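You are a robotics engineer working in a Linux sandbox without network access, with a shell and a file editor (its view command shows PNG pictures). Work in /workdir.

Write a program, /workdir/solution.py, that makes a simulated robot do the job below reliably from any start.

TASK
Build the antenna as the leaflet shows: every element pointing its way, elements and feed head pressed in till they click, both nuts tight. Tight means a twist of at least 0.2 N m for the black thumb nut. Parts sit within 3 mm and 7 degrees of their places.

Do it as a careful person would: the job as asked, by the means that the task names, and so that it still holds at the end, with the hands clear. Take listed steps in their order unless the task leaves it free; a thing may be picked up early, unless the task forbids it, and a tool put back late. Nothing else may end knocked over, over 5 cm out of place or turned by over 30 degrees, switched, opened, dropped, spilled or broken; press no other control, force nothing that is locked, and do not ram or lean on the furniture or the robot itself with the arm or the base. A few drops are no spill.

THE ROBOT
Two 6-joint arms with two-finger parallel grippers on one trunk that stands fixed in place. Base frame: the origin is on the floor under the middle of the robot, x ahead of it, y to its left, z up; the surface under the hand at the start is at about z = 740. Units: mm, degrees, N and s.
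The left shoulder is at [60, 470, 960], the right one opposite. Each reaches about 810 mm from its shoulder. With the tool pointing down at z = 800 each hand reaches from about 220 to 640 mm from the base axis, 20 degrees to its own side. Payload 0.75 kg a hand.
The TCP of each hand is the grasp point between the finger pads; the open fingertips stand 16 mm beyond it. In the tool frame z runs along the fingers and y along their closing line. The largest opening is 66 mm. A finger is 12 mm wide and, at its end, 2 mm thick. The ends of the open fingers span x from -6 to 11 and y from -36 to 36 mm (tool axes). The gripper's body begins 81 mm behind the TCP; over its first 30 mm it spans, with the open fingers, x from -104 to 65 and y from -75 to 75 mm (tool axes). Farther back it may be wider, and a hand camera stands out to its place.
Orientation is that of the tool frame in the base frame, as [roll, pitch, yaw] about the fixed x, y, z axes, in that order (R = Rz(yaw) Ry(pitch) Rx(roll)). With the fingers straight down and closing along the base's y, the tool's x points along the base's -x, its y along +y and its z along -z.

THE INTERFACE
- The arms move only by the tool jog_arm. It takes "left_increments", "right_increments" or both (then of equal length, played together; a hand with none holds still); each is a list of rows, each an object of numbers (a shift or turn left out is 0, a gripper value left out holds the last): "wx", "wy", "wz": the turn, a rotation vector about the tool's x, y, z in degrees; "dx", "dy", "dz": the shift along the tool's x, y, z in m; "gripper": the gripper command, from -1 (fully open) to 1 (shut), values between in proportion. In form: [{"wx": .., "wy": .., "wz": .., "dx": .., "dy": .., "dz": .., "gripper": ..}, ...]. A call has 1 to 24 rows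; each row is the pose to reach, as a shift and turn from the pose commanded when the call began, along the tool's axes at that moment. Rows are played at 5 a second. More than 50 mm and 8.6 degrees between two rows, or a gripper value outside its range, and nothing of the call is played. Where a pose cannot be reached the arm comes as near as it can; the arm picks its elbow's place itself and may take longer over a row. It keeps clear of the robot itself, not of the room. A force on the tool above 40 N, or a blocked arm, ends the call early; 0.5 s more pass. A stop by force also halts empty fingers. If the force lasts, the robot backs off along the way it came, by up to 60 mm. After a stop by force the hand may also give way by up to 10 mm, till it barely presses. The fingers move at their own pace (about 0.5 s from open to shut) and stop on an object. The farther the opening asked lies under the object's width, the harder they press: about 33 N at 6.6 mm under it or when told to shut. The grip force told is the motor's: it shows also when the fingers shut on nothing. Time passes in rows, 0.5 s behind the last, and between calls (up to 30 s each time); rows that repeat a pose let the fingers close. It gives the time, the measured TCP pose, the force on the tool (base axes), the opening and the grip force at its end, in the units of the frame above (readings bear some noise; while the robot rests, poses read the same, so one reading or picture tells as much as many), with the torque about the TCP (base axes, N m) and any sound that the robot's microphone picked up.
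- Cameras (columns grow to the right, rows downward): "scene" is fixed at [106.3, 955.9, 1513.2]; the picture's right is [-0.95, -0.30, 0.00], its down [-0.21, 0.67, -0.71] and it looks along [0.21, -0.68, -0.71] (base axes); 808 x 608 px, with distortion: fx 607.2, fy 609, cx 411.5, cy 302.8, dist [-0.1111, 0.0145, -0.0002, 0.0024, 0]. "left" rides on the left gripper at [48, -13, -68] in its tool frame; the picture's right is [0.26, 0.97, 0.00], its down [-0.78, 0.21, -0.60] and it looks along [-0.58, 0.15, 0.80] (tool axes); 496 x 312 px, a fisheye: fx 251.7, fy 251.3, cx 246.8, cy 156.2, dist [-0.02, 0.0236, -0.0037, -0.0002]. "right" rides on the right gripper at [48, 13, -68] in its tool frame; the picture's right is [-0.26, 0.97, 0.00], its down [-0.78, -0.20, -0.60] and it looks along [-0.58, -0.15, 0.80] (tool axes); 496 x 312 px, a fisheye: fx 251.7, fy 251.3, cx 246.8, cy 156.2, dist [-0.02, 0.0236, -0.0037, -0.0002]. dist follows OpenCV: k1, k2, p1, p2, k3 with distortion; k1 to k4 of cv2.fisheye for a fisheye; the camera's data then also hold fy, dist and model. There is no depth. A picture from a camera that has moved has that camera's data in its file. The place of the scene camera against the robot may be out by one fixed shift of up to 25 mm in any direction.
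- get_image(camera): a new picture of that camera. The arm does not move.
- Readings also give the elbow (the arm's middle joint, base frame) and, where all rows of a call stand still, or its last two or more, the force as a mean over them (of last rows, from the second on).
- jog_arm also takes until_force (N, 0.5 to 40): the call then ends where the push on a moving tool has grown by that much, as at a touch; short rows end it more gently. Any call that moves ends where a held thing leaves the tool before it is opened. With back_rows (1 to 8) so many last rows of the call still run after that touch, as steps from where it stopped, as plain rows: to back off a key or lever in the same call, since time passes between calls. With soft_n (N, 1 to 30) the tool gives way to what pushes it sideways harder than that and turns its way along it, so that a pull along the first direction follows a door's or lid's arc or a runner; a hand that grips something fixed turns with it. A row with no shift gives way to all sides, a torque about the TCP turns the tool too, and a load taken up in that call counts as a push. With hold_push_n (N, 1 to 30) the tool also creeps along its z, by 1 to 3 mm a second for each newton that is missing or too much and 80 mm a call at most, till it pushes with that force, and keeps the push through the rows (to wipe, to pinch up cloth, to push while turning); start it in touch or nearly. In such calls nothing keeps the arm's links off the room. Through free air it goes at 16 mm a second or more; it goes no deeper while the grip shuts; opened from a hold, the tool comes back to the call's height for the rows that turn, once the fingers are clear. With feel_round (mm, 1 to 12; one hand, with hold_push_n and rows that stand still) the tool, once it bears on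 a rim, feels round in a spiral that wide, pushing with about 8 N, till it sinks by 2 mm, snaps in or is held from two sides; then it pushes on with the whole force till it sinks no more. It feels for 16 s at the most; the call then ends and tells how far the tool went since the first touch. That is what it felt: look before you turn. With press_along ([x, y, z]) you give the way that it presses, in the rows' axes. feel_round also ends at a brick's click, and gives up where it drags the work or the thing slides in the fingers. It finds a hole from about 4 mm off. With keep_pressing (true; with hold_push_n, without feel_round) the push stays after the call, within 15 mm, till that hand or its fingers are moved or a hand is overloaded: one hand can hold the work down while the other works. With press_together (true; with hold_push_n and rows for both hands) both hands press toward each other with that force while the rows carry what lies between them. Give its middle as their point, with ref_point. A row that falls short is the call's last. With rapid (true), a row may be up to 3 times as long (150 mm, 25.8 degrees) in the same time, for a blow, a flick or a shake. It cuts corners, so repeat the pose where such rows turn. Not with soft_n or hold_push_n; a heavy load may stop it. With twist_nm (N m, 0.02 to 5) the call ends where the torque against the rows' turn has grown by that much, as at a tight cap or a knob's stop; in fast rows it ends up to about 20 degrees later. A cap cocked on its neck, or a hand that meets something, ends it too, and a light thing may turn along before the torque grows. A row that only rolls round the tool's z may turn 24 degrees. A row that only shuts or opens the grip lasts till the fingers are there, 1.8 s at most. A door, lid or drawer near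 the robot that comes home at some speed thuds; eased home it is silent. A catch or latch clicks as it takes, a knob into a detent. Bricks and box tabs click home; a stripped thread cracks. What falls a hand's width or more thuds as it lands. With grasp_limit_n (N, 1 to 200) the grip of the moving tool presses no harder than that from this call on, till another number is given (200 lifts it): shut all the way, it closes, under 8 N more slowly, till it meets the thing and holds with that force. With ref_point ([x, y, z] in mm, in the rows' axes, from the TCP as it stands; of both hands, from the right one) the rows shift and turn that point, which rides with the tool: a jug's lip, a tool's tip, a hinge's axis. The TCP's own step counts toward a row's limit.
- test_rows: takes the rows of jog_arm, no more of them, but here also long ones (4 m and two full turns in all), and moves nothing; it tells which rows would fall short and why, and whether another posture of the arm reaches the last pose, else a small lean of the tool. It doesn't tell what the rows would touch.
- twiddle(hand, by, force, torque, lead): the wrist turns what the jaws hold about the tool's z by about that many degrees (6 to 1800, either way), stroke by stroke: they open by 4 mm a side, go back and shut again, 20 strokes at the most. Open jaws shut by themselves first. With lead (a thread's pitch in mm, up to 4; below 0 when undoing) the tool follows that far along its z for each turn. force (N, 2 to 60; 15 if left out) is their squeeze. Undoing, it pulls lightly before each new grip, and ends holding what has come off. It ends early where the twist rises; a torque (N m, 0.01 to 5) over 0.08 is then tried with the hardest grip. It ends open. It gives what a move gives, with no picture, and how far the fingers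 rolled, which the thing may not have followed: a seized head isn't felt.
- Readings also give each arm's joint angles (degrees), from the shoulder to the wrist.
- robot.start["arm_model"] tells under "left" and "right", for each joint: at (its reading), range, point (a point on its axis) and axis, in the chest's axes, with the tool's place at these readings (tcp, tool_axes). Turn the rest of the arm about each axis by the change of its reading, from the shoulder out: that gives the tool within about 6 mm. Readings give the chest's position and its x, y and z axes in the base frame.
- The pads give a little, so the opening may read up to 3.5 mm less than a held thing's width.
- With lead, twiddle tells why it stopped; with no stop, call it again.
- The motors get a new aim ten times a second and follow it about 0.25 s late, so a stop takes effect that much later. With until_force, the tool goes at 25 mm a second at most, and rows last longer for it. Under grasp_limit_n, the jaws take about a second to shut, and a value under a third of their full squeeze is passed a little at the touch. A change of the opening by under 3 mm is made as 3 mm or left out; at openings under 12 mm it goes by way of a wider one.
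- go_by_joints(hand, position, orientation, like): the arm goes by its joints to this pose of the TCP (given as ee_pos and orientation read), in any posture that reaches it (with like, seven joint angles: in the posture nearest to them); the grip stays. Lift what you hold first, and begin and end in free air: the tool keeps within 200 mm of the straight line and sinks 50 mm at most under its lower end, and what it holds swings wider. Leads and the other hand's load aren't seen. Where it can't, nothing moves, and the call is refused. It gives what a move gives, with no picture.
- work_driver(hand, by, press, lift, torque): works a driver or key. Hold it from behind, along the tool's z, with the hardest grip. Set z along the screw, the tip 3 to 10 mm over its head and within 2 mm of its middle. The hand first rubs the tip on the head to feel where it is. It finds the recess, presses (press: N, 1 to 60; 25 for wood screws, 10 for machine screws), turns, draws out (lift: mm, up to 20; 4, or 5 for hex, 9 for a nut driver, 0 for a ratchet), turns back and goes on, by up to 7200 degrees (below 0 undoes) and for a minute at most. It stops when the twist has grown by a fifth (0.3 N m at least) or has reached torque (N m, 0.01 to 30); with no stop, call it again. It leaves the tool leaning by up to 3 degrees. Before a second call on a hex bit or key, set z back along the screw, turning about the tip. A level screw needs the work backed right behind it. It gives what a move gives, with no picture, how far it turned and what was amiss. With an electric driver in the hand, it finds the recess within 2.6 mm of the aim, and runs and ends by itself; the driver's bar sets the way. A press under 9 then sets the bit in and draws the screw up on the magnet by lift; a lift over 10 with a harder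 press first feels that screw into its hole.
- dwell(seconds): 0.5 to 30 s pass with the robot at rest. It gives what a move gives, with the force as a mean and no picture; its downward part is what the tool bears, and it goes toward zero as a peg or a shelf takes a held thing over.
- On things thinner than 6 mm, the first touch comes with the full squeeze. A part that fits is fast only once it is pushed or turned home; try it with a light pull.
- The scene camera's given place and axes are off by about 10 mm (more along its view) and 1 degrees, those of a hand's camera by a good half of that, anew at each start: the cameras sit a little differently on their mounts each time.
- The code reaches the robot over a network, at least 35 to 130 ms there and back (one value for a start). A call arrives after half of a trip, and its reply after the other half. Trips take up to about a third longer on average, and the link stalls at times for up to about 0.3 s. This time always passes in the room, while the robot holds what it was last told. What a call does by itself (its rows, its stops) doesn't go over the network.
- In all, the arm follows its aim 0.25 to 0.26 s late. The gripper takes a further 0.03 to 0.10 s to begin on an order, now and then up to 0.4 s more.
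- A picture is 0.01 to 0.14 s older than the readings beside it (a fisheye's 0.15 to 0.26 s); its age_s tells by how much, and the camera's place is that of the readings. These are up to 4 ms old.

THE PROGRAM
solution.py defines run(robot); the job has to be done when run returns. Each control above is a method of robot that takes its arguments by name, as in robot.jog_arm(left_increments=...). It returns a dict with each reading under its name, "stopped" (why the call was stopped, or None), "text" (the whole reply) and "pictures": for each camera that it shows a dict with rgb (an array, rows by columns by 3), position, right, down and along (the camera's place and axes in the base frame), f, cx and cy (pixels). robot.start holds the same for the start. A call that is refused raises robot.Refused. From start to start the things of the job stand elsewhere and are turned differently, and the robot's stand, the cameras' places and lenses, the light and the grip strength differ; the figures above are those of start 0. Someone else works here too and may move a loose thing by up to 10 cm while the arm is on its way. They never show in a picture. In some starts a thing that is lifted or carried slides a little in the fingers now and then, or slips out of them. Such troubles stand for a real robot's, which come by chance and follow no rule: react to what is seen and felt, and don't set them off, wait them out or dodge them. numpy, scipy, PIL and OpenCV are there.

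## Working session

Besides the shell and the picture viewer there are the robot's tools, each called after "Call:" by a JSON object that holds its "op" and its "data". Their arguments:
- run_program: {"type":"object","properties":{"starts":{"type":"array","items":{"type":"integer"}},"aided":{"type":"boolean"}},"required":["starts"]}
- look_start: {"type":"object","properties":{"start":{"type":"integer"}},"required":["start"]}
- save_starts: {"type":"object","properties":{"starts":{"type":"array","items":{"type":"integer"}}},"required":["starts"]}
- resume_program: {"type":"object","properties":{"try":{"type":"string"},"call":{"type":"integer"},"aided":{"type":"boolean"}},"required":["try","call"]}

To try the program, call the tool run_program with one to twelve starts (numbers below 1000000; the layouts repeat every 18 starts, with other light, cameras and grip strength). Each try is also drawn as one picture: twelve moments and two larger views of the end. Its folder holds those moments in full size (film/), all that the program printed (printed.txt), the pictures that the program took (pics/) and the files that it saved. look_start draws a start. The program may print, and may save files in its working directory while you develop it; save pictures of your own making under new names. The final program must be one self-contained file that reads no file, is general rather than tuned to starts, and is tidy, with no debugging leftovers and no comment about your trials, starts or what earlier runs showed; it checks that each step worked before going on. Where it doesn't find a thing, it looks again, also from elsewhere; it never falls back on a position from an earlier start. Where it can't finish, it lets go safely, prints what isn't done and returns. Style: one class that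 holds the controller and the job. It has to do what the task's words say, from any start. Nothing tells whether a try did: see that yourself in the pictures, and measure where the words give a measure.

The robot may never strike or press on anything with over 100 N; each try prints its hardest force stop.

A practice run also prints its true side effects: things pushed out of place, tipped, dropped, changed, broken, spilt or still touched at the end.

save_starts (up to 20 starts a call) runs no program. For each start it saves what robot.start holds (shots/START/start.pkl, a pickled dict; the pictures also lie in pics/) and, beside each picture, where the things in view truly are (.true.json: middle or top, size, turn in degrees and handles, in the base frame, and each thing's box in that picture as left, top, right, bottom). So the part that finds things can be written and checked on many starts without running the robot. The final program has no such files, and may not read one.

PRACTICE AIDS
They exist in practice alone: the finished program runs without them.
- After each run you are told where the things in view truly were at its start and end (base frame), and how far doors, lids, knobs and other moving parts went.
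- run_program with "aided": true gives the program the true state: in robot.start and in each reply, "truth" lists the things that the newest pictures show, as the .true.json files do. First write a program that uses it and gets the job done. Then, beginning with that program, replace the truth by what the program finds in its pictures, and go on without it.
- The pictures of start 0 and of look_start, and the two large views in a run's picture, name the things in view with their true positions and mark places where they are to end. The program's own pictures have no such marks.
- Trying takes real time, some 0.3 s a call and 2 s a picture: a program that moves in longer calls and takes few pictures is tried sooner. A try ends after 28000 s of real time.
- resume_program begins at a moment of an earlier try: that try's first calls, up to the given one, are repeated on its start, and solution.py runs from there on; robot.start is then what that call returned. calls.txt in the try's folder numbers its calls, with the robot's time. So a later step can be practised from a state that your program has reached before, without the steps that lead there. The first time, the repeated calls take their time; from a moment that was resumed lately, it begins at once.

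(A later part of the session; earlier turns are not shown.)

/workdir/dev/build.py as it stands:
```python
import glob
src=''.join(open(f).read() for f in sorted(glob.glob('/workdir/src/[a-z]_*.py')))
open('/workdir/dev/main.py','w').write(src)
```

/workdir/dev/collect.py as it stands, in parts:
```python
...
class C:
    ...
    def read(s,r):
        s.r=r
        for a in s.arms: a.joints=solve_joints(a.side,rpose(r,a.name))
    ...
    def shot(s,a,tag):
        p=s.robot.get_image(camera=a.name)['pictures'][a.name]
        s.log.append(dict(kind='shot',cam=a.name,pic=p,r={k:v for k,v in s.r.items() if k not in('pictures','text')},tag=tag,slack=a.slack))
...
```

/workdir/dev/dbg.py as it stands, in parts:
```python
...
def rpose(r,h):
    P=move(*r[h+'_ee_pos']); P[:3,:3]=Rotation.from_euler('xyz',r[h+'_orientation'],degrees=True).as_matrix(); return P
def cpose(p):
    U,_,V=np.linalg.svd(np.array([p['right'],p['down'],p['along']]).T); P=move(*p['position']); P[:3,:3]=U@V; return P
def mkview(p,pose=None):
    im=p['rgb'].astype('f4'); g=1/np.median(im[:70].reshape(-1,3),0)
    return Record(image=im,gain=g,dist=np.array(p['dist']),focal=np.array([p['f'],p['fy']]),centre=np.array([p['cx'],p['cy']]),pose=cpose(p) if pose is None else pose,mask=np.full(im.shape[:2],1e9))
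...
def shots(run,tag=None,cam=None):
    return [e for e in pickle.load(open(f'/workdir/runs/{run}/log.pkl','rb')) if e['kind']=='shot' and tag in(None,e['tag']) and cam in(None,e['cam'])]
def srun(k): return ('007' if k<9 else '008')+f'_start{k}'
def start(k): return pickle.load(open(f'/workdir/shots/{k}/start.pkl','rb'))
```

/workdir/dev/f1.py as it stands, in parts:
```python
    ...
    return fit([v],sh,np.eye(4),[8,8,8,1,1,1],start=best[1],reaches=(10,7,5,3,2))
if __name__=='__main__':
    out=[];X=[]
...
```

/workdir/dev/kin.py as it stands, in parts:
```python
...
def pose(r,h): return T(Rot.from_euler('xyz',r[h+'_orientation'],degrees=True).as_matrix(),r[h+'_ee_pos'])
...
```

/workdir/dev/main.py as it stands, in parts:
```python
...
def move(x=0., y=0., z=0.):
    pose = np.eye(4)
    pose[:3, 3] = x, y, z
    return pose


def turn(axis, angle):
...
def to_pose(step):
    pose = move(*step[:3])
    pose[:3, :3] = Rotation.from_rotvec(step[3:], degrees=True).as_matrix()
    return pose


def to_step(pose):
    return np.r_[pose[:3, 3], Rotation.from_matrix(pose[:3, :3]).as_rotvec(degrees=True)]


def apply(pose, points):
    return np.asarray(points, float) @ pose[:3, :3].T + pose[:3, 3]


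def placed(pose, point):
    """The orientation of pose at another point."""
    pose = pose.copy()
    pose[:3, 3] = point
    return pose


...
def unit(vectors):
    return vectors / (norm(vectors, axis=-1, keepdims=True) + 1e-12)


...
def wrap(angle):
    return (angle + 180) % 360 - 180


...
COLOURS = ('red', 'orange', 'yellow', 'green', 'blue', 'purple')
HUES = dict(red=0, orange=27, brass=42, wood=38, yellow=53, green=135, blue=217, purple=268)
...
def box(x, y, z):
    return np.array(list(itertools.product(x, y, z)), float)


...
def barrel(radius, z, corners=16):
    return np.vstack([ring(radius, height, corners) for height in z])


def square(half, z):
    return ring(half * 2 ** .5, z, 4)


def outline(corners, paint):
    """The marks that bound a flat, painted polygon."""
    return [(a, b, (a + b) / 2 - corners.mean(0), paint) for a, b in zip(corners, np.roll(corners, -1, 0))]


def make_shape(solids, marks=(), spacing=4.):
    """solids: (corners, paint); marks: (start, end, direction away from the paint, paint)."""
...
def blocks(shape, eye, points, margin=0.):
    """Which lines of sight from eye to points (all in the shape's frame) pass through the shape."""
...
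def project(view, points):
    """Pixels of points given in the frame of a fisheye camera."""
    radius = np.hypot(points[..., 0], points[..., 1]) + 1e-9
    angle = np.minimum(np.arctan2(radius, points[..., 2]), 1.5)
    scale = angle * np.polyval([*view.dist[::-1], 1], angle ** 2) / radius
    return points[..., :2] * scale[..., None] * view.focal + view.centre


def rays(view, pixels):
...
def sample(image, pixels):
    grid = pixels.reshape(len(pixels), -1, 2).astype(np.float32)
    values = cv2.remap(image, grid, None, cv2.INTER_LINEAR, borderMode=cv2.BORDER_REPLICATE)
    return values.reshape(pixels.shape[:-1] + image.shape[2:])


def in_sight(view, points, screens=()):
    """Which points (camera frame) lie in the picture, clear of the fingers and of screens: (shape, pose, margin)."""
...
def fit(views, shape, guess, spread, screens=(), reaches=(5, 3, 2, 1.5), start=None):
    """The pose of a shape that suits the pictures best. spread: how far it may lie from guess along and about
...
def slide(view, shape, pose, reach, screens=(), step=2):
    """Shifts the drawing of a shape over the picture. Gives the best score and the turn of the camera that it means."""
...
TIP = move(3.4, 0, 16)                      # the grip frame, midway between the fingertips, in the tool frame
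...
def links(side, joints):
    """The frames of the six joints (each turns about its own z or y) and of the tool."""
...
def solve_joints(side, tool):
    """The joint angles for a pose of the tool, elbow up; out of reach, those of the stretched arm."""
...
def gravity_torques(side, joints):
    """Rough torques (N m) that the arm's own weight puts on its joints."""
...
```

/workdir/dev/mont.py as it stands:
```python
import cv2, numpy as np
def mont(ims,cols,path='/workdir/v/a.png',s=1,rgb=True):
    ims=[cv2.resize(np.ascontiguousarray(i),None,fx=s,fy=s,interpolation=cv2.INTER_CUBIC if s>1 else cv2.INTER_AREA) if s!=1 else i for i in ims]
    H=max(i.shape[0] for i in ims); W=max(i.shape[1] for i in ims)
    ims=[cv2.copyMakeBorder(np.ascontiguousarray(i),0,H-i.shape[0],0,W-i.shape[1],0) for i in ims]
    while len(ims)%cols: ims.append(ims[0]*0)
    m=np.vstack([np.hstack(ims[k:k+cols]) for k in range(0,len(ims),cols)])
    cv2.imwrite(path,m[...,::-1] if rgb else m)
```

View /workdir/v/a.png

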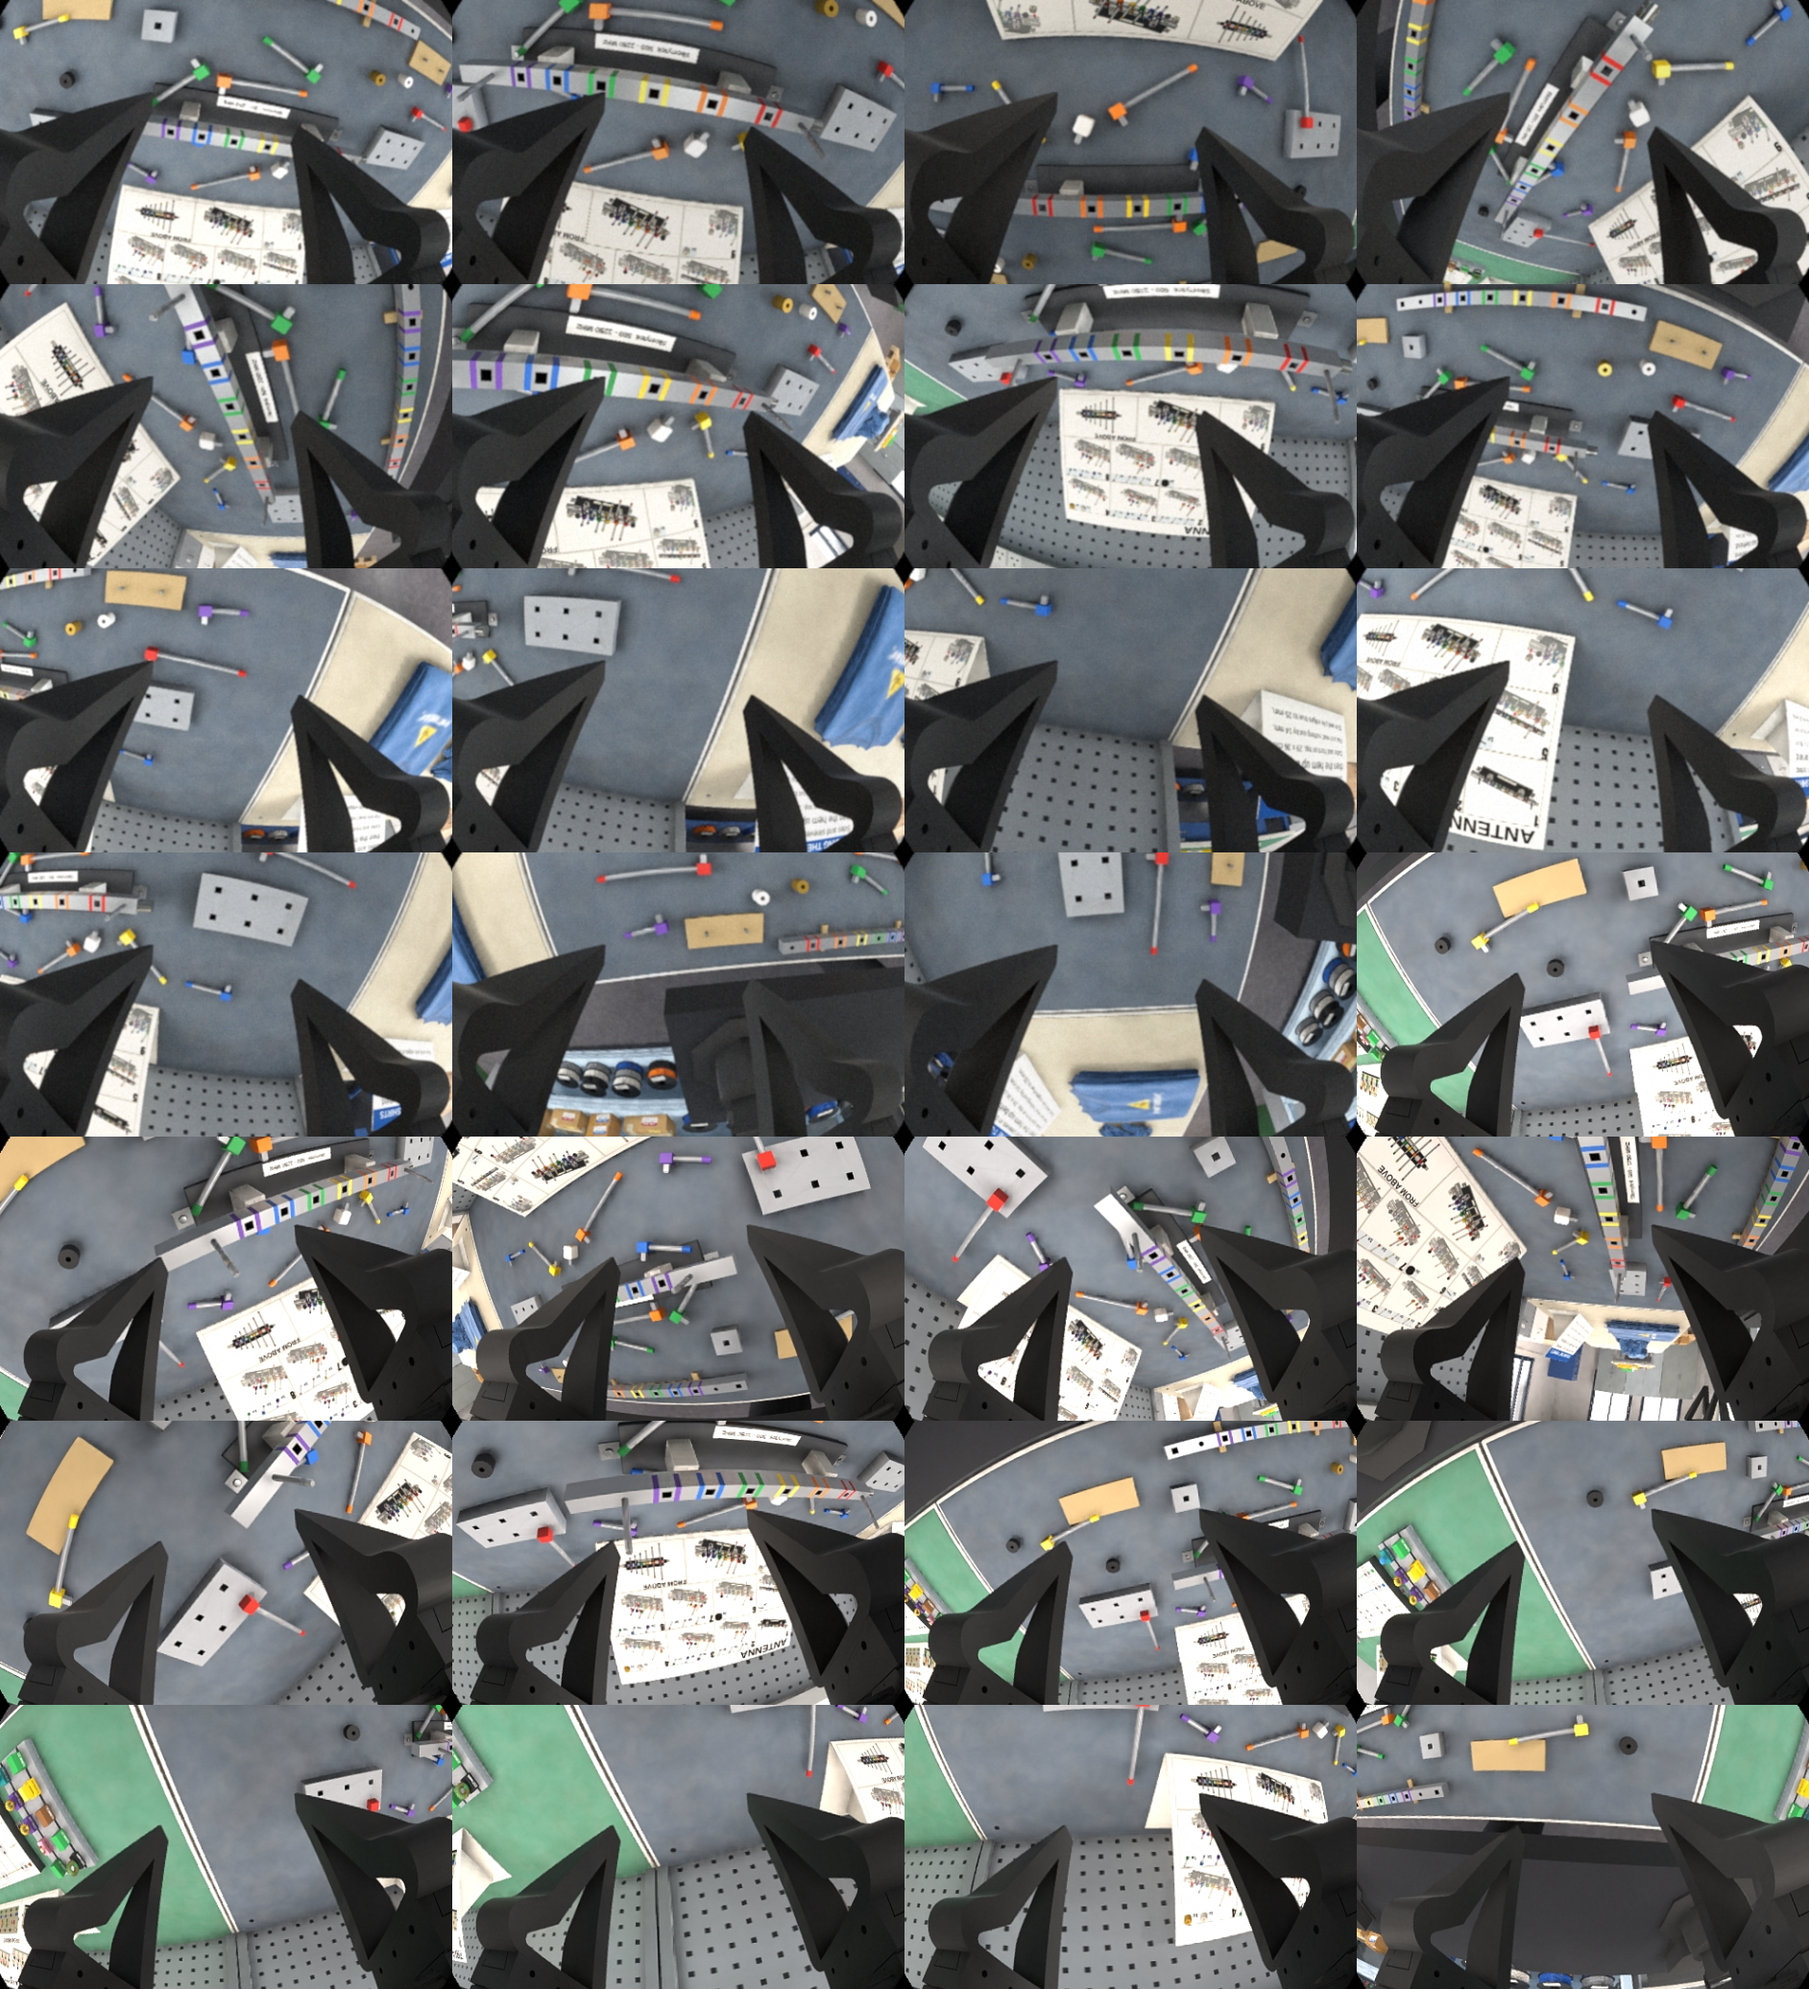

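```bash
cd /workdir/src; cat > c_models.py <<'E'

# ---------------------------------------------------------------- the kit
# A boom's frame lies on its top face at the red end's stud, with y toward the red end.
# An element's frame lies in its hub, with x along the rod and the peg pointing down.

SOCKETS = (39.2, 97.1, 148.85, 195.57, 238.3, 279.)     # from the red end's stud
FAR_STUD, FEED_SOCKET = 317., 355.
LENGTHS = (159, 134, 113, 96, 81, 69)
STUD_TOP = 58.


def boom_marks(sockets):
    marks = []
    for place in sockets:
        marks += outline(square(4.05, .05) - [0, place, 0], 'black')
    for place, colour in zip(SOCKETS, COLOURS):
        for side, (offset, away) in itertools.product((1, -1), ((7.2, -1), (12.1, 1))):
            corners = np.array([(-10.05, 0, -20), (-10.05, 0, .05), (10.05, 0, .05), (10.05, 0, -20)])
            corners[:, 1] = side * offset - place
            marks += [(a, b, (0, side * away, 0), colour) for a, b in zip(corners, corners[1:])]
    return marks


def lower_boom():
    solids = [(box((-10, 10), (-365, 15), (-20, 0)), 'metal')]
    solids += [(barrel(3, (0, STUD_TOP), 12) - [0, place, 0], 'metal') for place in (0, FAR_STUD)]
    return make_shape(solids, boom_marks(SOCKETS))


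def finger_solid(side, width):
    sections = {0: ((4.9, 0), (4.9, 1.9)), 52: ((23.8, 5.2), (15.2, 24.8)), 64: ((30, 6.4), (30, 24), (18, 26)),
                88: ((28, 8), (28, 24))}
    return np.array([(x * k, side * (width / 2 + y), -depth)
                     for depth, corners in sections.items() for x, y in corners for k in (-1, 1)])


def finger_outline(width):
    """The edges of the open fingers that the hand's own camera sees against the bench."""
    marks = []
    for side in (-1, 1):
        def corner(x, y, depth):
            return np.array([x, side * (width / 2 - .18 + y), -depth])
        marks += [(corner(-4.2, 0, 0), corner(4.2, 0, 0), (0, -side, .3), 'black'),
                  (corner(-5.26, .1, 1), corner(-19.42, 4.04, 40), (0, -side, 0), 'black'),
                  (corner(5.19, 2.53, 1.5), corner(9.65, 12.46, 24), (1, 0, .5), 'black')]
    return make_shape([], marks)

E
cd /workdir; python3 dev/build.py; cat > dev/c1.py <<'E'
from dbg import *
def handeye(C,v,w):
    sh=finger_outline(w);v.pose=C;best=None
    for dz in(-9,-3,3,9):
        P0=move(*(C[:3,2]*dz)); sc,R=slide(v,sh,P0,48,step=3)
        r=fit([v],sh,np.eye(4),[6,6,6,.3,.3,.3],start=placed(P0,apply(C@R@inv(C),[P0[:3,3]])[0]),reaches=(8,5,3,2))
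        if best is None or r.score>best.score: best=r
    return inv(best.pose)@C,best.score
def fmask(v,C,w):
    sh=make_shape([(finger_solid(s,w),'black') for s in(1,-1)],spacing=50)
    g=np.stack(np.meshgrid(np.arange(0,496,2)+.5,np.arange(0,312,2)+.5),-1).reshape(-1,2)
    b=blocks(sh,C[:3,3],apply(C,rays(v,g)*300),.7).reshape(156,248)
    m=cv2.resize(cv2.dilate(b.astype('u1'),np.ones((3,3))),(496,312),interpolation=cv2.INTER_NEAREST)
    return np.where(m>0,0,1e9).astype('f4')
def spots(v):
    hsv=cv2.cvtColor(v.image*v.gain.astype('f4')*np.array([.88,1,1.14],'f4')/3,cv2.COLOR_RGB2HSV);out=[]
    for i,c in enumerate(COLOURS):
        m=(abs(wrap(hsv[...,0]-HUES[c]))<[13,13,13,35,18,25][i])&(hsv[...,1]>(.42 if c=='blue' else .27))&(hsv[...,2]>.15)&(v.mask>1)
        n,_,st,cen=cv2.connectedComponentsWithStats(m.astype('u1'))
        out+=[(i,*cen[k],st[k,4]) for k in range(1,n) if 4<st[k,4]<3000]
    return np.array(out)
def locate(v):
    S=spots(v); d=rays(v,S[:,1:3])@v.pose[:3,:3].T; P=v.pose[:3,3]+d*((788-v.pose[2,3])/d[:,2:]); best=(-1,)
    B=np.array([[0,-s+k*9.6,0] for s in SOCKETS for k in(-1,1)]); K=np.repeat(range(6),2)
    for p,c in zip(P,S[:,0]):
        if not 385<p[0]<560: continue
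        for b in B[K==c]:
            for yaw in range(-9,10):
                M=move(*p[:2],790)@turn('z',yaw)@move(*-b); D=norm(apply(M,B)[:,None,:2]-P[:,:2],axis=2)+1e3*(K[:,None]!=S[:,0])
                sc=np.exp(-(D.min(1)/8)**2).sum()
                if sc>best[0]: best=(sc,M)
    return best
LB=lower_boom()
def cam(side,q,tq,x,C): return links(side,q+x[:6]+x[6:12]*tq+x[12:18]*np.tanh(tq/.03))[-1]@TIP@to_pose(x[18:24])@C
SP=np.r_[[2]*6,.01,.5,.5,2,2,2,[.2]*6,[.7]*3,[.2]*3]; X0=np.zeros(24)
def solve(V,x,B,sp=SP):
    def res(z):
        Bx=B@to_pose([*z[24:26],0,0,0,z[26]]); r=[]
        for v in V:
            if v.m is None: continue
            f=v.m; L=inv(cam(v.side,v.q,v.tq,z[:24],v.C))@Bx; P=apply(L,f.points); P*=(norm(f.ahead,axis=1)/norm(P,axis=1))[:,None]
            r.append(((f.slope*P).sum(1)-f.offset)*f.w)
        r=np.concatenate(r); return np.r_[np.sign(r)*np.sqrt(np.log1p(r*r))*.5,(z[:24]-X0)/sp,z[24:]/[50,50,5]]
    z=least_squares(res,np.r_[x,0,0,0],max_nfev=12,method='lm' if 0 else 'trf').x
    return z[:24],B@to_pose([*z[24:26],0,0,0,z[26]])
def load(k,h,run=None):
    s=start(k); side=1 if h=='left' else -1; p=s['pictures'][h]; C0=inv(rpose(s,h)@TIP)@cpose(p)
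    S=shots(run or srun(k),None,h); V=[mkview(e['pic']) for e in S]; gain=np.median([v.gain for v in V[:7]],0)
    v=mkview(p); v.gain=gain; C,sc=handeye(C0,v,65.9); mask=fmask(v,C,65.9); 
    C0=np.median([inv(rpose(e['r'],h)@TIP)@cpose(e['pic']) for e in S],0)
    for v,e in zip(V,S):
        v.own=v.gain; v.gain=gain; v.mask=mask; v.side=side; v.C=C; v.q=solve_joints(side,rpose(e['r'],h)); v.tq=gravity_torques(side,v.q); v.m=None; v.tag=e['tag']
    return V,sc
def calib(V,B=None):
    x=X0.copy()
    for i,v in enumerate(V):
        v.pose=cam(v.side,v.q,v.tq,x,v.C)
        if i==0:
            sc,Bl=locate(v)
            if B is None: B=Bl
            st=Bl
        else:
            sc,R=slide(v,LB,B,24 if i<4 else 12); st=v.pose@R@inv(v.pose)@B
        r=fit([v],LB,st,[10,10,10,3,3,3],reaches=(7,5,3,2,1.5)); v.score=r.score; v.count=r.count
        if r.score>.4 and r.count>120:
            v.m=r.matches[0][1]; v.m.w=r.good*np.where(v.m.crease,.5,1); x,B=solve(V,x,B)
    for v in V: v.pose=cam(v.side,v.q,v.tq,x,v.C)
    return x,B
def rms(v,B):
    if v.m is None: return -1
    f=v.m;P=apply(inv(v.pose)@B,f.points);P*=(norm(f.ahead,axis=1)/norm(P,axis=1))[:,None]; return np.sqrt(np.average(((f.slope*P).sum(1)-f.offset)**2,weights=f.w))
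if __name__=='__main__':
  for k in map(int,sys.argv[1:]):
    o={}
    for h in('left','right'):
        V,sc=load(k,h); x,B=calib(V); o[h]=(V,x,B)
        print(k,h[0],'%.2f'%sc,to_step(B)[[0,1,5]],'dq',x[:6].round(1),'fl',x[7:12].round(1),'pl',x[13:18].round(1),'\n     ',' '.join('%.1f(%d)'%(rms(v,B),v.score*10) for v in V if v.count>120))
        for v in V: v.image=v.image.astype('u1')
    pickle.dump(o,open(f'/tmp/cal{k}.pkl','wb'))
E
cd dev; export OMP_NUM_THREADS=1 OPENBLAS_NUM_THREADS=1; time (python3 c1.py 0 1 2 3 4 5 6 7 8 > /tmp/o1 & python3 c1.py 9 10 11 12 13 14 15 16 17 > /tmp/o2; wait); cat /tmp/o1 /tmp/o2
```

```text
0 l 0.97 [452.8  360.18  -0.62] dq [ 0.   3.4 -1.3 -1.3 -0.8 -1.8] fl [-0.2  0.2  0.9  1.3  0.8] pl [ 0.  -0.   0.   0.1  0.1] 
      0.4(8) 0.4(9) 0.5(9) 0.7(7) 0.5(7) 0.4(8) 1.0(8) 0.6(7) 0.9(6)
0 r 0.97 [447.18 175.48  -1.  ] dq [0. 0. 0. 0. 0. 0.] fl [0. 0. 0. 0. 0.] pl [0. 0. 0. 0. 0.] 
      -1.0(1) -1.0(2) -1.0(3) -1.0(2) -1.0(1) -1.0(1) -1.0(1) -1.0(1)
1 l 0.94 [448.58 475.36   1.09] dq [ 0.   4.5 -1.6  3.8  1.1  1.8] fl [-0.3  0.1  0.6  1.9  0.2] pl [ 0.  -0.  -0.  -0.1  0.1] 
      0.7(7) 0.6(8) 0.6(9) 0.6(8) 0.5(6) 0.4(7) 1.0(8) 0.6(8) 0.6(7) 0.6(8)
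1 r 0.93 [ 391.69 -502.51    9.  ] dq [0. 0. 0. 0. 0. 0.] fl [0. 0. 0. 0. 0.] pl [0. 0. 0. 0. 0.] 
      -1.0(1) -1.0(1)
2 l 0.90 [454.72 361.58  -0.23] dq [ 0.   3.  -0.5 -0.7 -2.3 -2.9] fl [-0.2  0.   0.8  2.2  0.2] pl [ 0.  -0.  -0.  -0.1  0. ] 
      0.3(8) 0.4(8) 0.5(9) 0.6(7) 0.5(7) 0.4(8) 0.6(7) 0.6(7) 0.5(6)
2 r 0.91 [490.8  191.33   9.  ] dq [0. 0. 0. 0. 0. 0.] fl [0. 0. 0. 0. 0.] pl [0. 0. 0. 0. 0.] 
      -1.0(0) -1.0(0) -1.0(0) -1.0(0) -1.0(1) -1.0(0) -1.0(0) -1.0(1)
3 l 0.96 [458.   375.24   1.35] dq [ 0.   3.7 -1.6  4.1 -1.5  2.9] fl [-0.2  0.2  1.2  2.2  0. ] pl [ 0.  -0.  -0.1 -0.1  0. ] 
      0.5(8) 0.4(8) 0.4(9) 0.5(7) 0.5(7) 0.3(8) 0.8(8) 0.5(8) 0.6(7)
3 r 0.97 [393.09 244.18  -4.  ] dq [0. 0. 0. 0. 0. 0.] fl [0. 0. 0. 0. 0.] pl [0. 0. 0. 0. 0.] 
      -1.0(0) -1.0(0) -1.0(0) -1.0(1) -1.0(1) -1.0(0) -1.0(1)
4 l 0.95 [441.73 365.98   0.2 ] dq [ 0.   2.8 -0.5  0.7  1.3 -2.9] fl [-0.2  0.2  1.3  1.6  0.4] pl [ 0.  -0.   0.  -0.1  0.1] 
      0.3(8) 0.5(8) 0.7(9) 0.6(6) 0.5(6) 0.3(8) 0.6(8) 0.7(7) 0.9(6)
4 r 0.81 [ 392.98 -463.41    6.  ] dq [0. 0. 0. 0. 0. 0.] fl [0. 0. 0. 0. 0.] pl [0. 0. 0. 0. 0.] 
      -1.0(1) -1.0(1)
5 l 0.95 [449.23 358.17  -0.53] dq [ 0.   3.  -1.  -1.8 -0.5 -5.9] fl [-0.2  0.2  0.9  2.6  0.3] pl [ 0.  -0.   0.  -0.1  0.1] 
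      0.3(8) 0.5(8) 0.6(9) 0.6(7) 0.5(7) 0.3(8) 0.8(8) 0.7(8) 0.7(7)
5 r 0.97 [493.55 -25.57  -2.  ] dq [0. 0. 0. 0. 0. 0.] fl [0. 0. 0. 0. 0.] pl [0. 0. 0. 0. 0.] 
      -1.0(1) -1.0(1) -1.0(1) -1.0(1) -1.0(1) -1.0(1) -1.0(1) -1.0(1) -1.0(0)
6 l 0.97 [451.49 367.23   0.33] dq [ 0.   3.  -1.1  1.  -0.6  2. ] fl [-0.2  0.2  1.3  2.3  0.9] pl [ 0.  -0.   0.  -0.   0.1] 
      0.3(8) 0.5(8) 0.5(9) 0.6(7) 0.5(7) 0.4(8) 0.9(8) 0.6(7) 0.9(6)
6 r 0.84 [ 416.62 -490.84   -7.  ] dq [0. 0. 0. 0. 0. 0.] fl [0. 0. 0. 0. 0.] pl [0. 0. 0. 0. 0.] 
      -1.0(2) -1.0(1) -1.0(1)
7 l 0.93 [445.77 255.9   -1.15] dq [ 0.   2.2 -0.6 -2.5 -0.4 -0.7] fl [-0.1  0.2  0.9  0.9  0.1] pl [ 0.  -0.   0.2  0.1  0. ] 
      0.3(8) 0.5(8) 1.1(8) 0.5(6) 0.3(8) 0.4(7) 0.7(8) 1.3(6)
7 r 0.95 [461.91 309.02  -1.31] dq [-0.3  0.7 -0.9  0.6 -1.1  1.2] fl [ 0.3 -0.2  0.3 -0.1  0. ] pl [ 0. -0.  0. -0.  0.] 
      -1.0(3) -1.0(1) -1.0(2) -1.0(1) -1.0(1) -1.0(1) -1.0(1) 0.6(4) 0.9(4)
8 l 0.94 [510.65 310.78  -0.58] dq [ 0.   3.1 -0.9 -0.8 -2.8 -0.8] fl [-0.2  0.   0.8  1.1  0.4] pl [ 0.  -0.   0.   0.1  0.1] 
      0.5(9) 0.5(8) 0.4(8) 0.5(7) 0.4(8) 0.4(8) 0.8(8) 0.7(8) 0.9(6)
8 r 0.96 [ 370.23 -114.      9.  ] dq [0. 0. 0. 0. 0. 0.] fl [0. 0. 0. 0. 0.] pl [0. 0. 0. 0. 0.] 
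      -1.0(0) -1.0(0) -1.0(0) -1.0(0)
9 l 0.95 [459.59 472.06   0.67] dq [ 0.   4.4 -2.1  2.3 -1.8  0.7] fl [-0.2  0.1  0.9  2.2  0.3] pl [ 0.  -0.  -0.  -0.1  0.1] 
      0.4(7) 0.6(8) 0.4(8) 0.6(8) 0.5(6) 0.4(7) 0.8(8) 0.7(8) 0.6(7)
9 r 0.98 [ 381.56 -446.87    5.  ] dq [0. 0. 0. 0. 0. 0.] fl [0. 0. 0. 0. 0.] pl [0. 0. 0. 0. 0.] 
      -1.0(1) -1.0(2) -1.0(1)
10 l 0.90 [515.63 509.72  -0.75] dq [ 0.   3.9 -0.7 -1.4 -3.   0.8] fl [-0.2 -0.2  0.7  0.4  0.7] pl [ 0.  -0.  -0.1  0.2  0.1] 
      -1.0(3) 1.6(6) 0.4(8) 0.5(6) 0.6(8) 1.1(8) 0.6(8) 0.8(6) 0.5(8)
10 r 0.99 [535.05 101.27  -7.  ] dq [0. 0. 0. 0. 0. 0.] fl [0. 0. 0. 0. 0.] pl [0. 0. 0. 0. 0.] 
      -1.0(0) -1.0(1) -1.0(0) -1.0(1) -1.0(0) -1.0(0) -1.0(0) -1.0(0) -1.0(0)
11 l 0.93 [460.98 267.41   0.31] dq [ 0.   3.  -0.8  1.9 -3.2  2.2] fl [-0.1  0.1  0.5  1.8  0.2] pl [ 0.  -0.   0.1  0.   0.1] 
      0.3(9) 0.4(8) 1.1(8) 0.5(6) 0.3(8) 0.3(8) 0.6(8) 0.5(6)
11 r 0.94 [443.46 270.44   0.05] dq [-0.   3.1  0.4  0.2  2.1 -4. ] fl [-0.1 -0.3  1.1  0.1 -0.1] pl [ 0.  0. -0. -0. -0.] 
      0.9(7) 0.3(8) 0.3(9) 0.5(7) 0.4(7) 0.5(8) 0.5(8) 0.4(8) 0.5(6)
12 l 0.88 [489.56 499.87  -8.  ] dq [0. 0. 0. 0. 0. 0.] fl [0. 0. 0. 0. 0.] pl [0. 0. 0. 0. 0.] 
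      -1.0(3) -1.0(1) -1.0(2) -1.0(1) -1.0(2) -1.0(1) -1.0(1) -1.0(2) -1.0(1) -1.0(1)
12 r 0.96 [521.75 124.91   9.  ] dq [0. 0. 0. 0. 0. 0.] fl [0. 0. 0. 0. 0.] pl [0. 0. 0. 0. 0.] 
      -1.0(0) -1.0(1) -1.0(1) -1.0(0) -1.0(0) -1.0(1) -1.0(1) -1.0(0)
13 l 0.92 [591.05 528.13  -9.  ] dq [0. 0. 0. 0. 0. 0.] fl [0. 0. 0. 0. 0.] pl [0. 0. 0. 0. 0.] 
      -1.0(3) -1.0(2) -1.0(1) -1.0(2) -1.0(2) -1.0(2) -1.0(2) -1.0(3) -1.0(1) -1.0(1) -1.0(2)
13 r 0.55 [ 452.19 -485.69   -9.  ] dq [0. 0. 0. 0. 0. 0.] fl [0. 0. 0. 0. 0.] pl [0. 0. 0. 0. 0.] 
      -1.0(2) -1.0(2)
14 l 0.94 [451.73 456.55  -1.16] dq [ 0.   3.9 -1.2 -2.9  0.4 -0.9] fl [-0.3  0.   1.   1.9  0.4] pl [ 0.  -0.   0.1  0.   0.1] 
      1.2(6) 0.8(8) 0.5(9) 0.6(7) 0.6(5) 0.5(7) 1.2(7) 0.8(8) 0.5(5) 0.6(7)
14 r 0.95 [ 438.65 -261.19   -9.  ] dq [0. 0. 0. 0. 0. 0.] fl [0. 0. 0. 0. 0.] pl [0. 0. 0. 0. 0.] 
      -1.0(1) -1.0(2) -1.0(1) -1.0(1) -1.0(1)
15 l 0.97 [451.95 254.77  -1.07] dq [ 0.1  2.9 -1.1 -2.8 -1.4  1.7] fl [-0.1  0.2  0.8  1.5  0.6] pl [ 0.  -0.   0.1  0.   0.1] 
      0.3(9) 0.5(7) 1.3(8) 0.7(6) 0.3(8) 0.4(8) 0.7(8) 0.8(7)
15 r 0.95 [444.24 275.6    0.58] dq [-0.   3.2  1.5  1.9 -0.7  2.4] fl [-0.2 -0.6  1.   0.4 -0.3] pl [ 0.   0.  -0.   0.  -0.1] 
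      0.6(7) 0.4(8) 0.4(7) 0.4(7) 0.5(7) 0.6(8) 0.5(8) 0.5(7) 0.5(6)
16 l 0.97 [506.75 466.82  -0.02] dq [ 0.   4.3 -1.5  0.7 -0.7 -1.1] fl [-0.3  0.   0.5  1.2  0.9] pl [ 0.  -0.   0.   0.1  0.1] 
      0.4(8) 0.3(9) 0.3(9) 0.4(8) 0.5(6) 0.4(8) 1.0(8) 0.6(8) 0.6(8)
16 r 0.97 [414.57 259.34  -7.  ] dq [0. 0. 0. 0. 0. 0.] fl [0. 0. 0. 0. 0.] pl [0. 0. 0. 0. 0.] 
      -1.0(0) -1.0(1) -1.0(0) -1.0(1) -1.0(1) -1.0(1) -1.0(1) -1.0(1) -1.0(0)
17 l 0.96 [506.98 515.35  -0.15] dq [ 0.   4.2 -1.1  0.  -0.9 -0.9] fl [-0.2 -0.1  0.6  1.2  0.1] pl [ 0.  -0.  -0.   0.2 -0.1] 
      0.4(6) 0.4(7) 0.4(8) 0.4(8) 0.7(6) 0.6(7) 0.9(7) 0.8(8) 0.5(7) 0.6(7)
17 r 0.94 [ 419.85 -376.51    7.  ] dq [0. 0. 0. 0. 0. 0.] fl [0. 0. 0. 0. 0.] pl [0. 0. 0. 0. 0.] 
      -1.0(1) -1.0(1) -1.0(1) -1.0(2) -1.0(1)
real	0m27.328s
user	0m40.086s
sys	0m0.950s
```

```bash
cd /workdir/dev; python3 - <<'E'
s=open('c1.py').read()
s=s.replace("X0=np.zeros(24)","X0=np.zeros(24); X0[1]=3.2; X0[2]=-.5; X0[9]=.9; X0[10]=1.3")
s=s.replace("""    for i,v in enumerate(V):
        v.pose=cam(v.side,v.q,v.tq,x,v.C)
        if i==0:
            sc,Bl=locate(v)
            if B is None: B=Bl
            st=Bl
        else:
            sc,R=slide(v,LB,B,24 if i<4 else 12); st=v.pose@R@inv(v.pose)@B
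""","""    for v in V: v.pose=cam(v.side,v.q,v.tq,x,v.C)
    order=list(range(len(V)))
    if B is None:
        c=[locate(V[i]) for i in(0,1,3,7)]; j=int(np.argmax([a[0] for a in c])); B=c[j][1]; j=(0,1,3,7)[j]; order.remove(j); order.insert(0,j)
    else: order=[6,4,1,3,2,0,5]+order[7:]
    for i in order+order[:3]:
        v=V[i]; v.pose=cam(v.side,v.q,v.tq,x,v.C); n=sum(u.m is not None for u in V)
        sc,R=slide(v,LB,B,40 if n<1 else 24 if n<4 else 12); st=v.pose@R@inv(v.pose)@B
""").replace("x,B=calib(V);","x,B=calib(V,o['left'][2] if o else None);").replace("'pl',x[13:18].round(1),'\\n     ',","").replace("'%.1f(%d)'%(rms(v,B),v.score*10)","'%.1f'%rms(v,B)")
open('c1.py','w').write(s)
E
export OMP_NUM_THREADS=1 OPENBLAS_NUM_THREADS=1; time (python3 c1.py 0 1 2 3 4 5 6 7 8 > /tmp/o1 & python3 c1.py 9 10 11 12 13 14 15 16 17 > /tmp/o2; wait); cat /tmp/o1 /tmp/o2
cat > r1.py <<'E'
from dbg import *
def cal(k):
    o=pickle.load(open(f'/tmp/cal{k}.pkl','rb'))
    for h in o:
        for v in o[h][0]: v.image=v.image.astype('f4')
    return o
def rect(V,M,xs,ys,res,screens=(),pick=None):
    g=np.stack(np.meshgrid(np.arange(*xs,res),np.arange(*ys,res)),-1); P=np.c_[g.reshape(-1,2),np.zeros(g.size//2)]; W=apply(M,P); acc=0;ws=1e-12
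    for v in V:
        A=apply(inv(v.pose),W); ok=in_sight(v,A,screens); c=sample(v.image,project(v,A).reshape(g.shape)).reshape(-1,3)*v.gain
        cos=np.maximum(unit(v.pose[:3,3]-W)@M[:3,2],0); w=ok*(cos*100/norm(A,axis=1))**(pick or 6); acc=acc+c*w[:,None]; ws=ws+w
    im=np.clip(acc/ws[:,None]*[.88,1,1.14]*110,0,255).reshape(g.shape[:2]+(3,)).astype('u1')
    for x in range(int(np.ceil(xs[0]/10))*10,xs[1],10):
        u=int((x-xs[0])/res); im[:6 if x%50 else 12,u]=255,0,0
        if x%50==0: cv2.putText(im,str(x),(u+2,22),0,.45,(255,0,0))
    for y in range(int(np.ceil(ys[0]/10))*10,ys[1],10):
        u=int((y-ys[0])/res); im[u,:6 if y%50 else 12]=255,0,0
        if y%50==0: cv2.putText(im,str(y),(14,u+4),0,.45,(255,0,0))
    return im
if __name__=='__main__':
    out=[]
    for k in(7,11):
        o=cal(k); Vs=[]
        for h in o:
            for v in o[h][0]:
                if v.m is not None: v.pose=inv(o[h][2])@v.pose; Vs.append(v)
        top=turn('z',-90)  # x=along s, y=+x
        out.append(rect(Vs,top,(-50,400),(-20,20),.25))
        out.append(rect(Vs,move(z=-45)@top,(-50,400),(-60,60),.25,[(LB,np.eye(4),0.)] if (LB:=lower_boom()) else 0))
        side=np.array([[0,0,-1,0],[-1,0,0,0],[0,1,0,0],[0,0,0,1.]])
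        out.append(rect(Vs,move(-3)@side,(-50,400),(-55,70),.25,pick=12))
    cv2.imwrite('/workdir/v/a.png',np.vstack(out)[...,::-1])
E
python3 r1.py
```

```text
0 l 0.97 [452.91 359.91  -0.64] dq [ 0.   3.5 -1.3 -1.3 -0.8 -1.8] fl [-0.2  0.2  0.8  1.4  0.8] 0.4 0.4 0.5 0.7 0.5 0.4 1.0 0.6 0.8
0 r 0.97 [458.38 374.42   0.18] dq [-0.   6.7 -1.4 -0.4 -0.5 -1.9] fl [-0.4 -0.6  0.8  1.4 -0.1] 0.4 0.6 0.6 0.5 1.1 0.4
1 l 0.94 [448.72 475.07   1.05] dq [ 0.   4.6 -1.7  3.8  1.1  1.8] fl [-0.3  0.1  0.6  2.   0.2] 0.7 0.6 0.6 0.6 0.5 0.4 1.0 0.6 0.6 0.6
1 r 0.93 [436.08 484.37   1.51] dq [-0.   5.2 -1.8  2.7  0.7  0.1] fl [-0.3 -0.4  1.5  1.8  0.5] 0.4 0.5 0.4 0.4
2 l 0.90 [454.79 361.44  -0.24] dq [ 0.   3.1 -0.6 -0.7 -2.3 -2.9] fl [-0.2  0.1  0.8  2.3  0.3] 0.3 0.4 0.5 0.6 0.5 0.4 0.6 0.6 0.5
2 r 0.91 [443.47 382.7    1.03] dq [-0.   6.7 -1.2  1.7 -0.1  0.8] fl [-0.4 -0.5  0.9  1.9  0.3] 0.4 0.4 0.5 0.5 0.8 0.3
3 l 0.96 [458.02 375.06   1.34] dq [ 0.   3.8 -1.7  4.1 -1.5  2.9] fl [-0.2  0.2  1.2  2.3  0. ] 0.4 0.4 0.4 0.5 0.5 0.3 0.8 0.5 0.6
3 r 0.97 [452.84 380.06   0.78] dq [-0.   6.6 -1.5  1.1 -1.   3. ] fl [-0.4 -0.6 -0.   1.1 -0. ] 0.4 0.5 0.5 0.4 1.0 0.4
4 l 0.95 [441.73 365.78   0.19] dq [ 0.   2.9 -0.6  0.7  1.3 -2.9] fl [-0.2  0.2  1.3  1.7  0.4] 0.4 0.5 0.7 0.6 0.5 0.3 0.6 0.7 0.9
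4 r 0.81 [448.9  382.9    0.95] dq [ 0.   4.7 -2.1  0.5  1.5  1.9] fl [-0.1 -0.6  1.7  2.1  0. ] 0.5 0.5 0.6 0.4 0.9 0.4
5 l 0.95 [449.35 357.98  -0.55] dq [-0.   3.1 -1.1 -1.8 -0.5 -5.9] fl [-0.2  0.2  0.8  2.7  0.3] 0.4 0.5 0.6 0.5 0.5 0.3 0.8 0.7 0.7
5 r 0.97 [441.87 382.3    0.95] dq [-0.   5.8 -0.8  2.2  1.2  1.6] fl [-0.3 -0.7  0.6  1.   0.1] 0.4 0.4 0.4 0.5 1.1 0.4
6 l 0.97 [451.57 367.03   0.32] dq [ 0.   3.1 -1.2  1.  -0.6  2. ] fl [-0.2  0.2  1.2  2.4  0.9] 0.4 0.5 0.5 0.6 0.5 0.4 0.9 0.6 0.9
6 r 0.84 [452.4  387.7    0.98] dq [ 0.   2.  -1.5  1.6 -2.4 -0.4] fl [-0.1 -0.   3.5  4.8  0.2] 0.5 0.7 0.7 0.6 1.0 0.6
7 l 0.93 [445.81 255.58  -1.17] dq [-0.   2.3 -0.7 -2.5 -0.4 -0.7] fl [-0.1  0.2  0.9  1.1  0.1] 0.3 0.5 1.0 0.5 0.3 0.4 0.7 1.3
7 r 0.95 [446.41 267.83  -0.56] dq [-0.1  3.1 -0.8  0.4  1.1  6.7] fl [-0.2  0.3  0.1 -0.6  0.1] 3.4 0.4 -1.0 -1.0 0.4 3.4 0.7 0.5 1.4
8 l 0.94 [510.8  310.53  -0.6 ] dq [ 0.   3.2 -1.  -0.8 -2.8 -0.8] fl [-0.2  0.   0.8  1.2  0.5] 0.5 0.4 0.4 0.6 0.4 0.4 0.8 0.7 0.8
8 r 0.96 [506.41 320.26  -0.31] dq [ 0.   4.8 -0.3  0.1 -0.8  3.3] fl [-0.3 -0.3  0.6  0.7 -0.2] 0.5 0.4 0.5 0.5 0.7 0.3
9 l 0.95 [459.63 471.78   0.64] dq [ 0.   4.4 -2.2  2.3 -1.8  0.7] fl [-0.2  0.2  0.9  2.3  0.3] 0.5 0.6 0.4 0.6 0.5 0.4 0.8 0.7 0.6
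9 r 0.98 [466.72 473.25  -0.04] dq [-0.   5.6 -1.6 -1.1 -1.5  0.6] fl [-0.3 -0.4  1.1  0.7  0.4] 0.4 0.5 0.4 0.6
10 l 0.90 [516.17 509.98  -0.67] dq [-0.   4.4 -1.  -1.3 -2.6  0.6] fl [-0.2 -0.2  0.7  2.1  0.2] 0.4 0.3 0.4 0.5 0.4 1.2 0.7 0.7 0.5
10 r 0.99 [502.5  526.43   0.15] dq [-0.3  3.9 -1.2  2.2 -2.1 -2.8] fl [-0.1 -0.3  0.6 -0.9 -0.1] 0.5 0.5 0.5
11 l 0.93 [461.06 267.19   0.3 ] dq [ 0.   3.  -0.9  1.9 -3.1  2.2] fl [-0.1  0.1  0.4  1.9  0.2] 0.3 0.4 1.1 0.5 0.3 0.3 0.6 0.5
11 r 0.94 [443.41 270.45   0.05] dq [ 0.   3.3  0.3  0.2  2.1 -4. ] fl [-0.2 -0.3  1.2  0.1 -0. ] 0.6 0.3 0.3 0.5 0.4 0.6 0.5 0.4 0.5
12 l 0.88 [466.65 463.04  -0.34] dq [-0.   4.3 -1.8 -0.5 -3.2  5.6] fl [-0.3  0.   0.3  2.9  0.3] 0.6 0.8 0.5 0.7 0.5 0.4 1.2 0.7 0.6 0.5
12 r 0.96 [451.16 480.15   0.62] dq [-0.   3.6 -1.3  1.2 -0.3 -1.3] fl [-0.1 -0.3  0.8 -0.7  0.1] 0.4 0.5 0.4 0.4
13 l 0.92 [514.34 503.65  -1.32] dq [ 0.   4.1 -1.2 -3.5 -2.6 -4.5] fl [-0.2 -0.1  0.5  1.6 -0.1] 0.5 0.4 0.4 0.4 0.6 0.4 0.9 0.7 0.6 0.5
13 r 0.55 [497.71 511.52  -1.18] dq [ 0.2  7.1 -0.3  2.  -1.7  3.9] fl [-0.2 -0.6  5.3 -4.5 -2. ] 0.7 1.2 0.6
14 l 0.94 [451.92 456.3   -1.18] dq [-0.   4.  -1.3 -2.9  0.4 -0.9] fl [-0.3  0.   1.   2.   0.4] 0.5 0.8 0.5 0.6 0.6 0.6 1.2 0.8 0.5 0.6
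14 r 0.95 [458.39 469.2   -0.2 ] dq [-0.   3.3 -0.9 -2.4  1.4 -1.2] fl [-0.1 -0.2  1.6  0.1  0.2] 0.5 0.5 0.4 0.4
15 l 0.97 [452.   254.25  -1.11] dq [ 0.   3.  -1.2 -2.8 -1.4  1.7] fl [-0.2  0.2  0.8  1.7  0.6] 0.3 0.5 1.3 0.7 0.3 0.4 0.7 0.8
15 r 0.95 [444.35 275.64   0.58] dq [-0.   3.3  1.4  1.9 -0.7  2.4] fl [-0.2 -0.6  1.1  0.4 -0.3] 0.6 0.4 0.4 0.4 0.5 0.6 0.5 0.5 0.5
16 l 0.97 [506.8  466.56  -0.04] dq [ 0.   4.3 -1.6  0.7 -0.7 -1.1] fl [-0.3  0.   0.5  1.3  0.9] 0.4 0.3 0.4 0.4 0.5 0.4 1.0 0.6 -1.0 0.6
16 r 0.97 [508.26 474.6    0.1 ] dq [-0.   5.4 -0.9 -0.5 -0.7 -1.7] fl [-0.2 -0.6  0.1  1.4  0.5] 0.8 0.5 0.5 0.4 0.4 0.4
17 l 0.96 [506.94 515.25  -0.15] dq [-0.   4.3 -1.2  0.  -0.9 -0.9] fl [-0.2 -0.1  0.7  1.3 -0. ] 0.5 0.5 0.4 0.4 0.6 0.6 0.9 0.8 0.5 0.5
17 r 0.94 [484.4  527.7    0.74] dq [-0.   2.9 -1.4  2.4  2.1 -1.7] fl [ 0.  -0.3  0.5 -1.   0.3] 0.4 0.5 0.5 0.6
real	0m50.886s
user	1m15.922s
sys	0m0.804s
```

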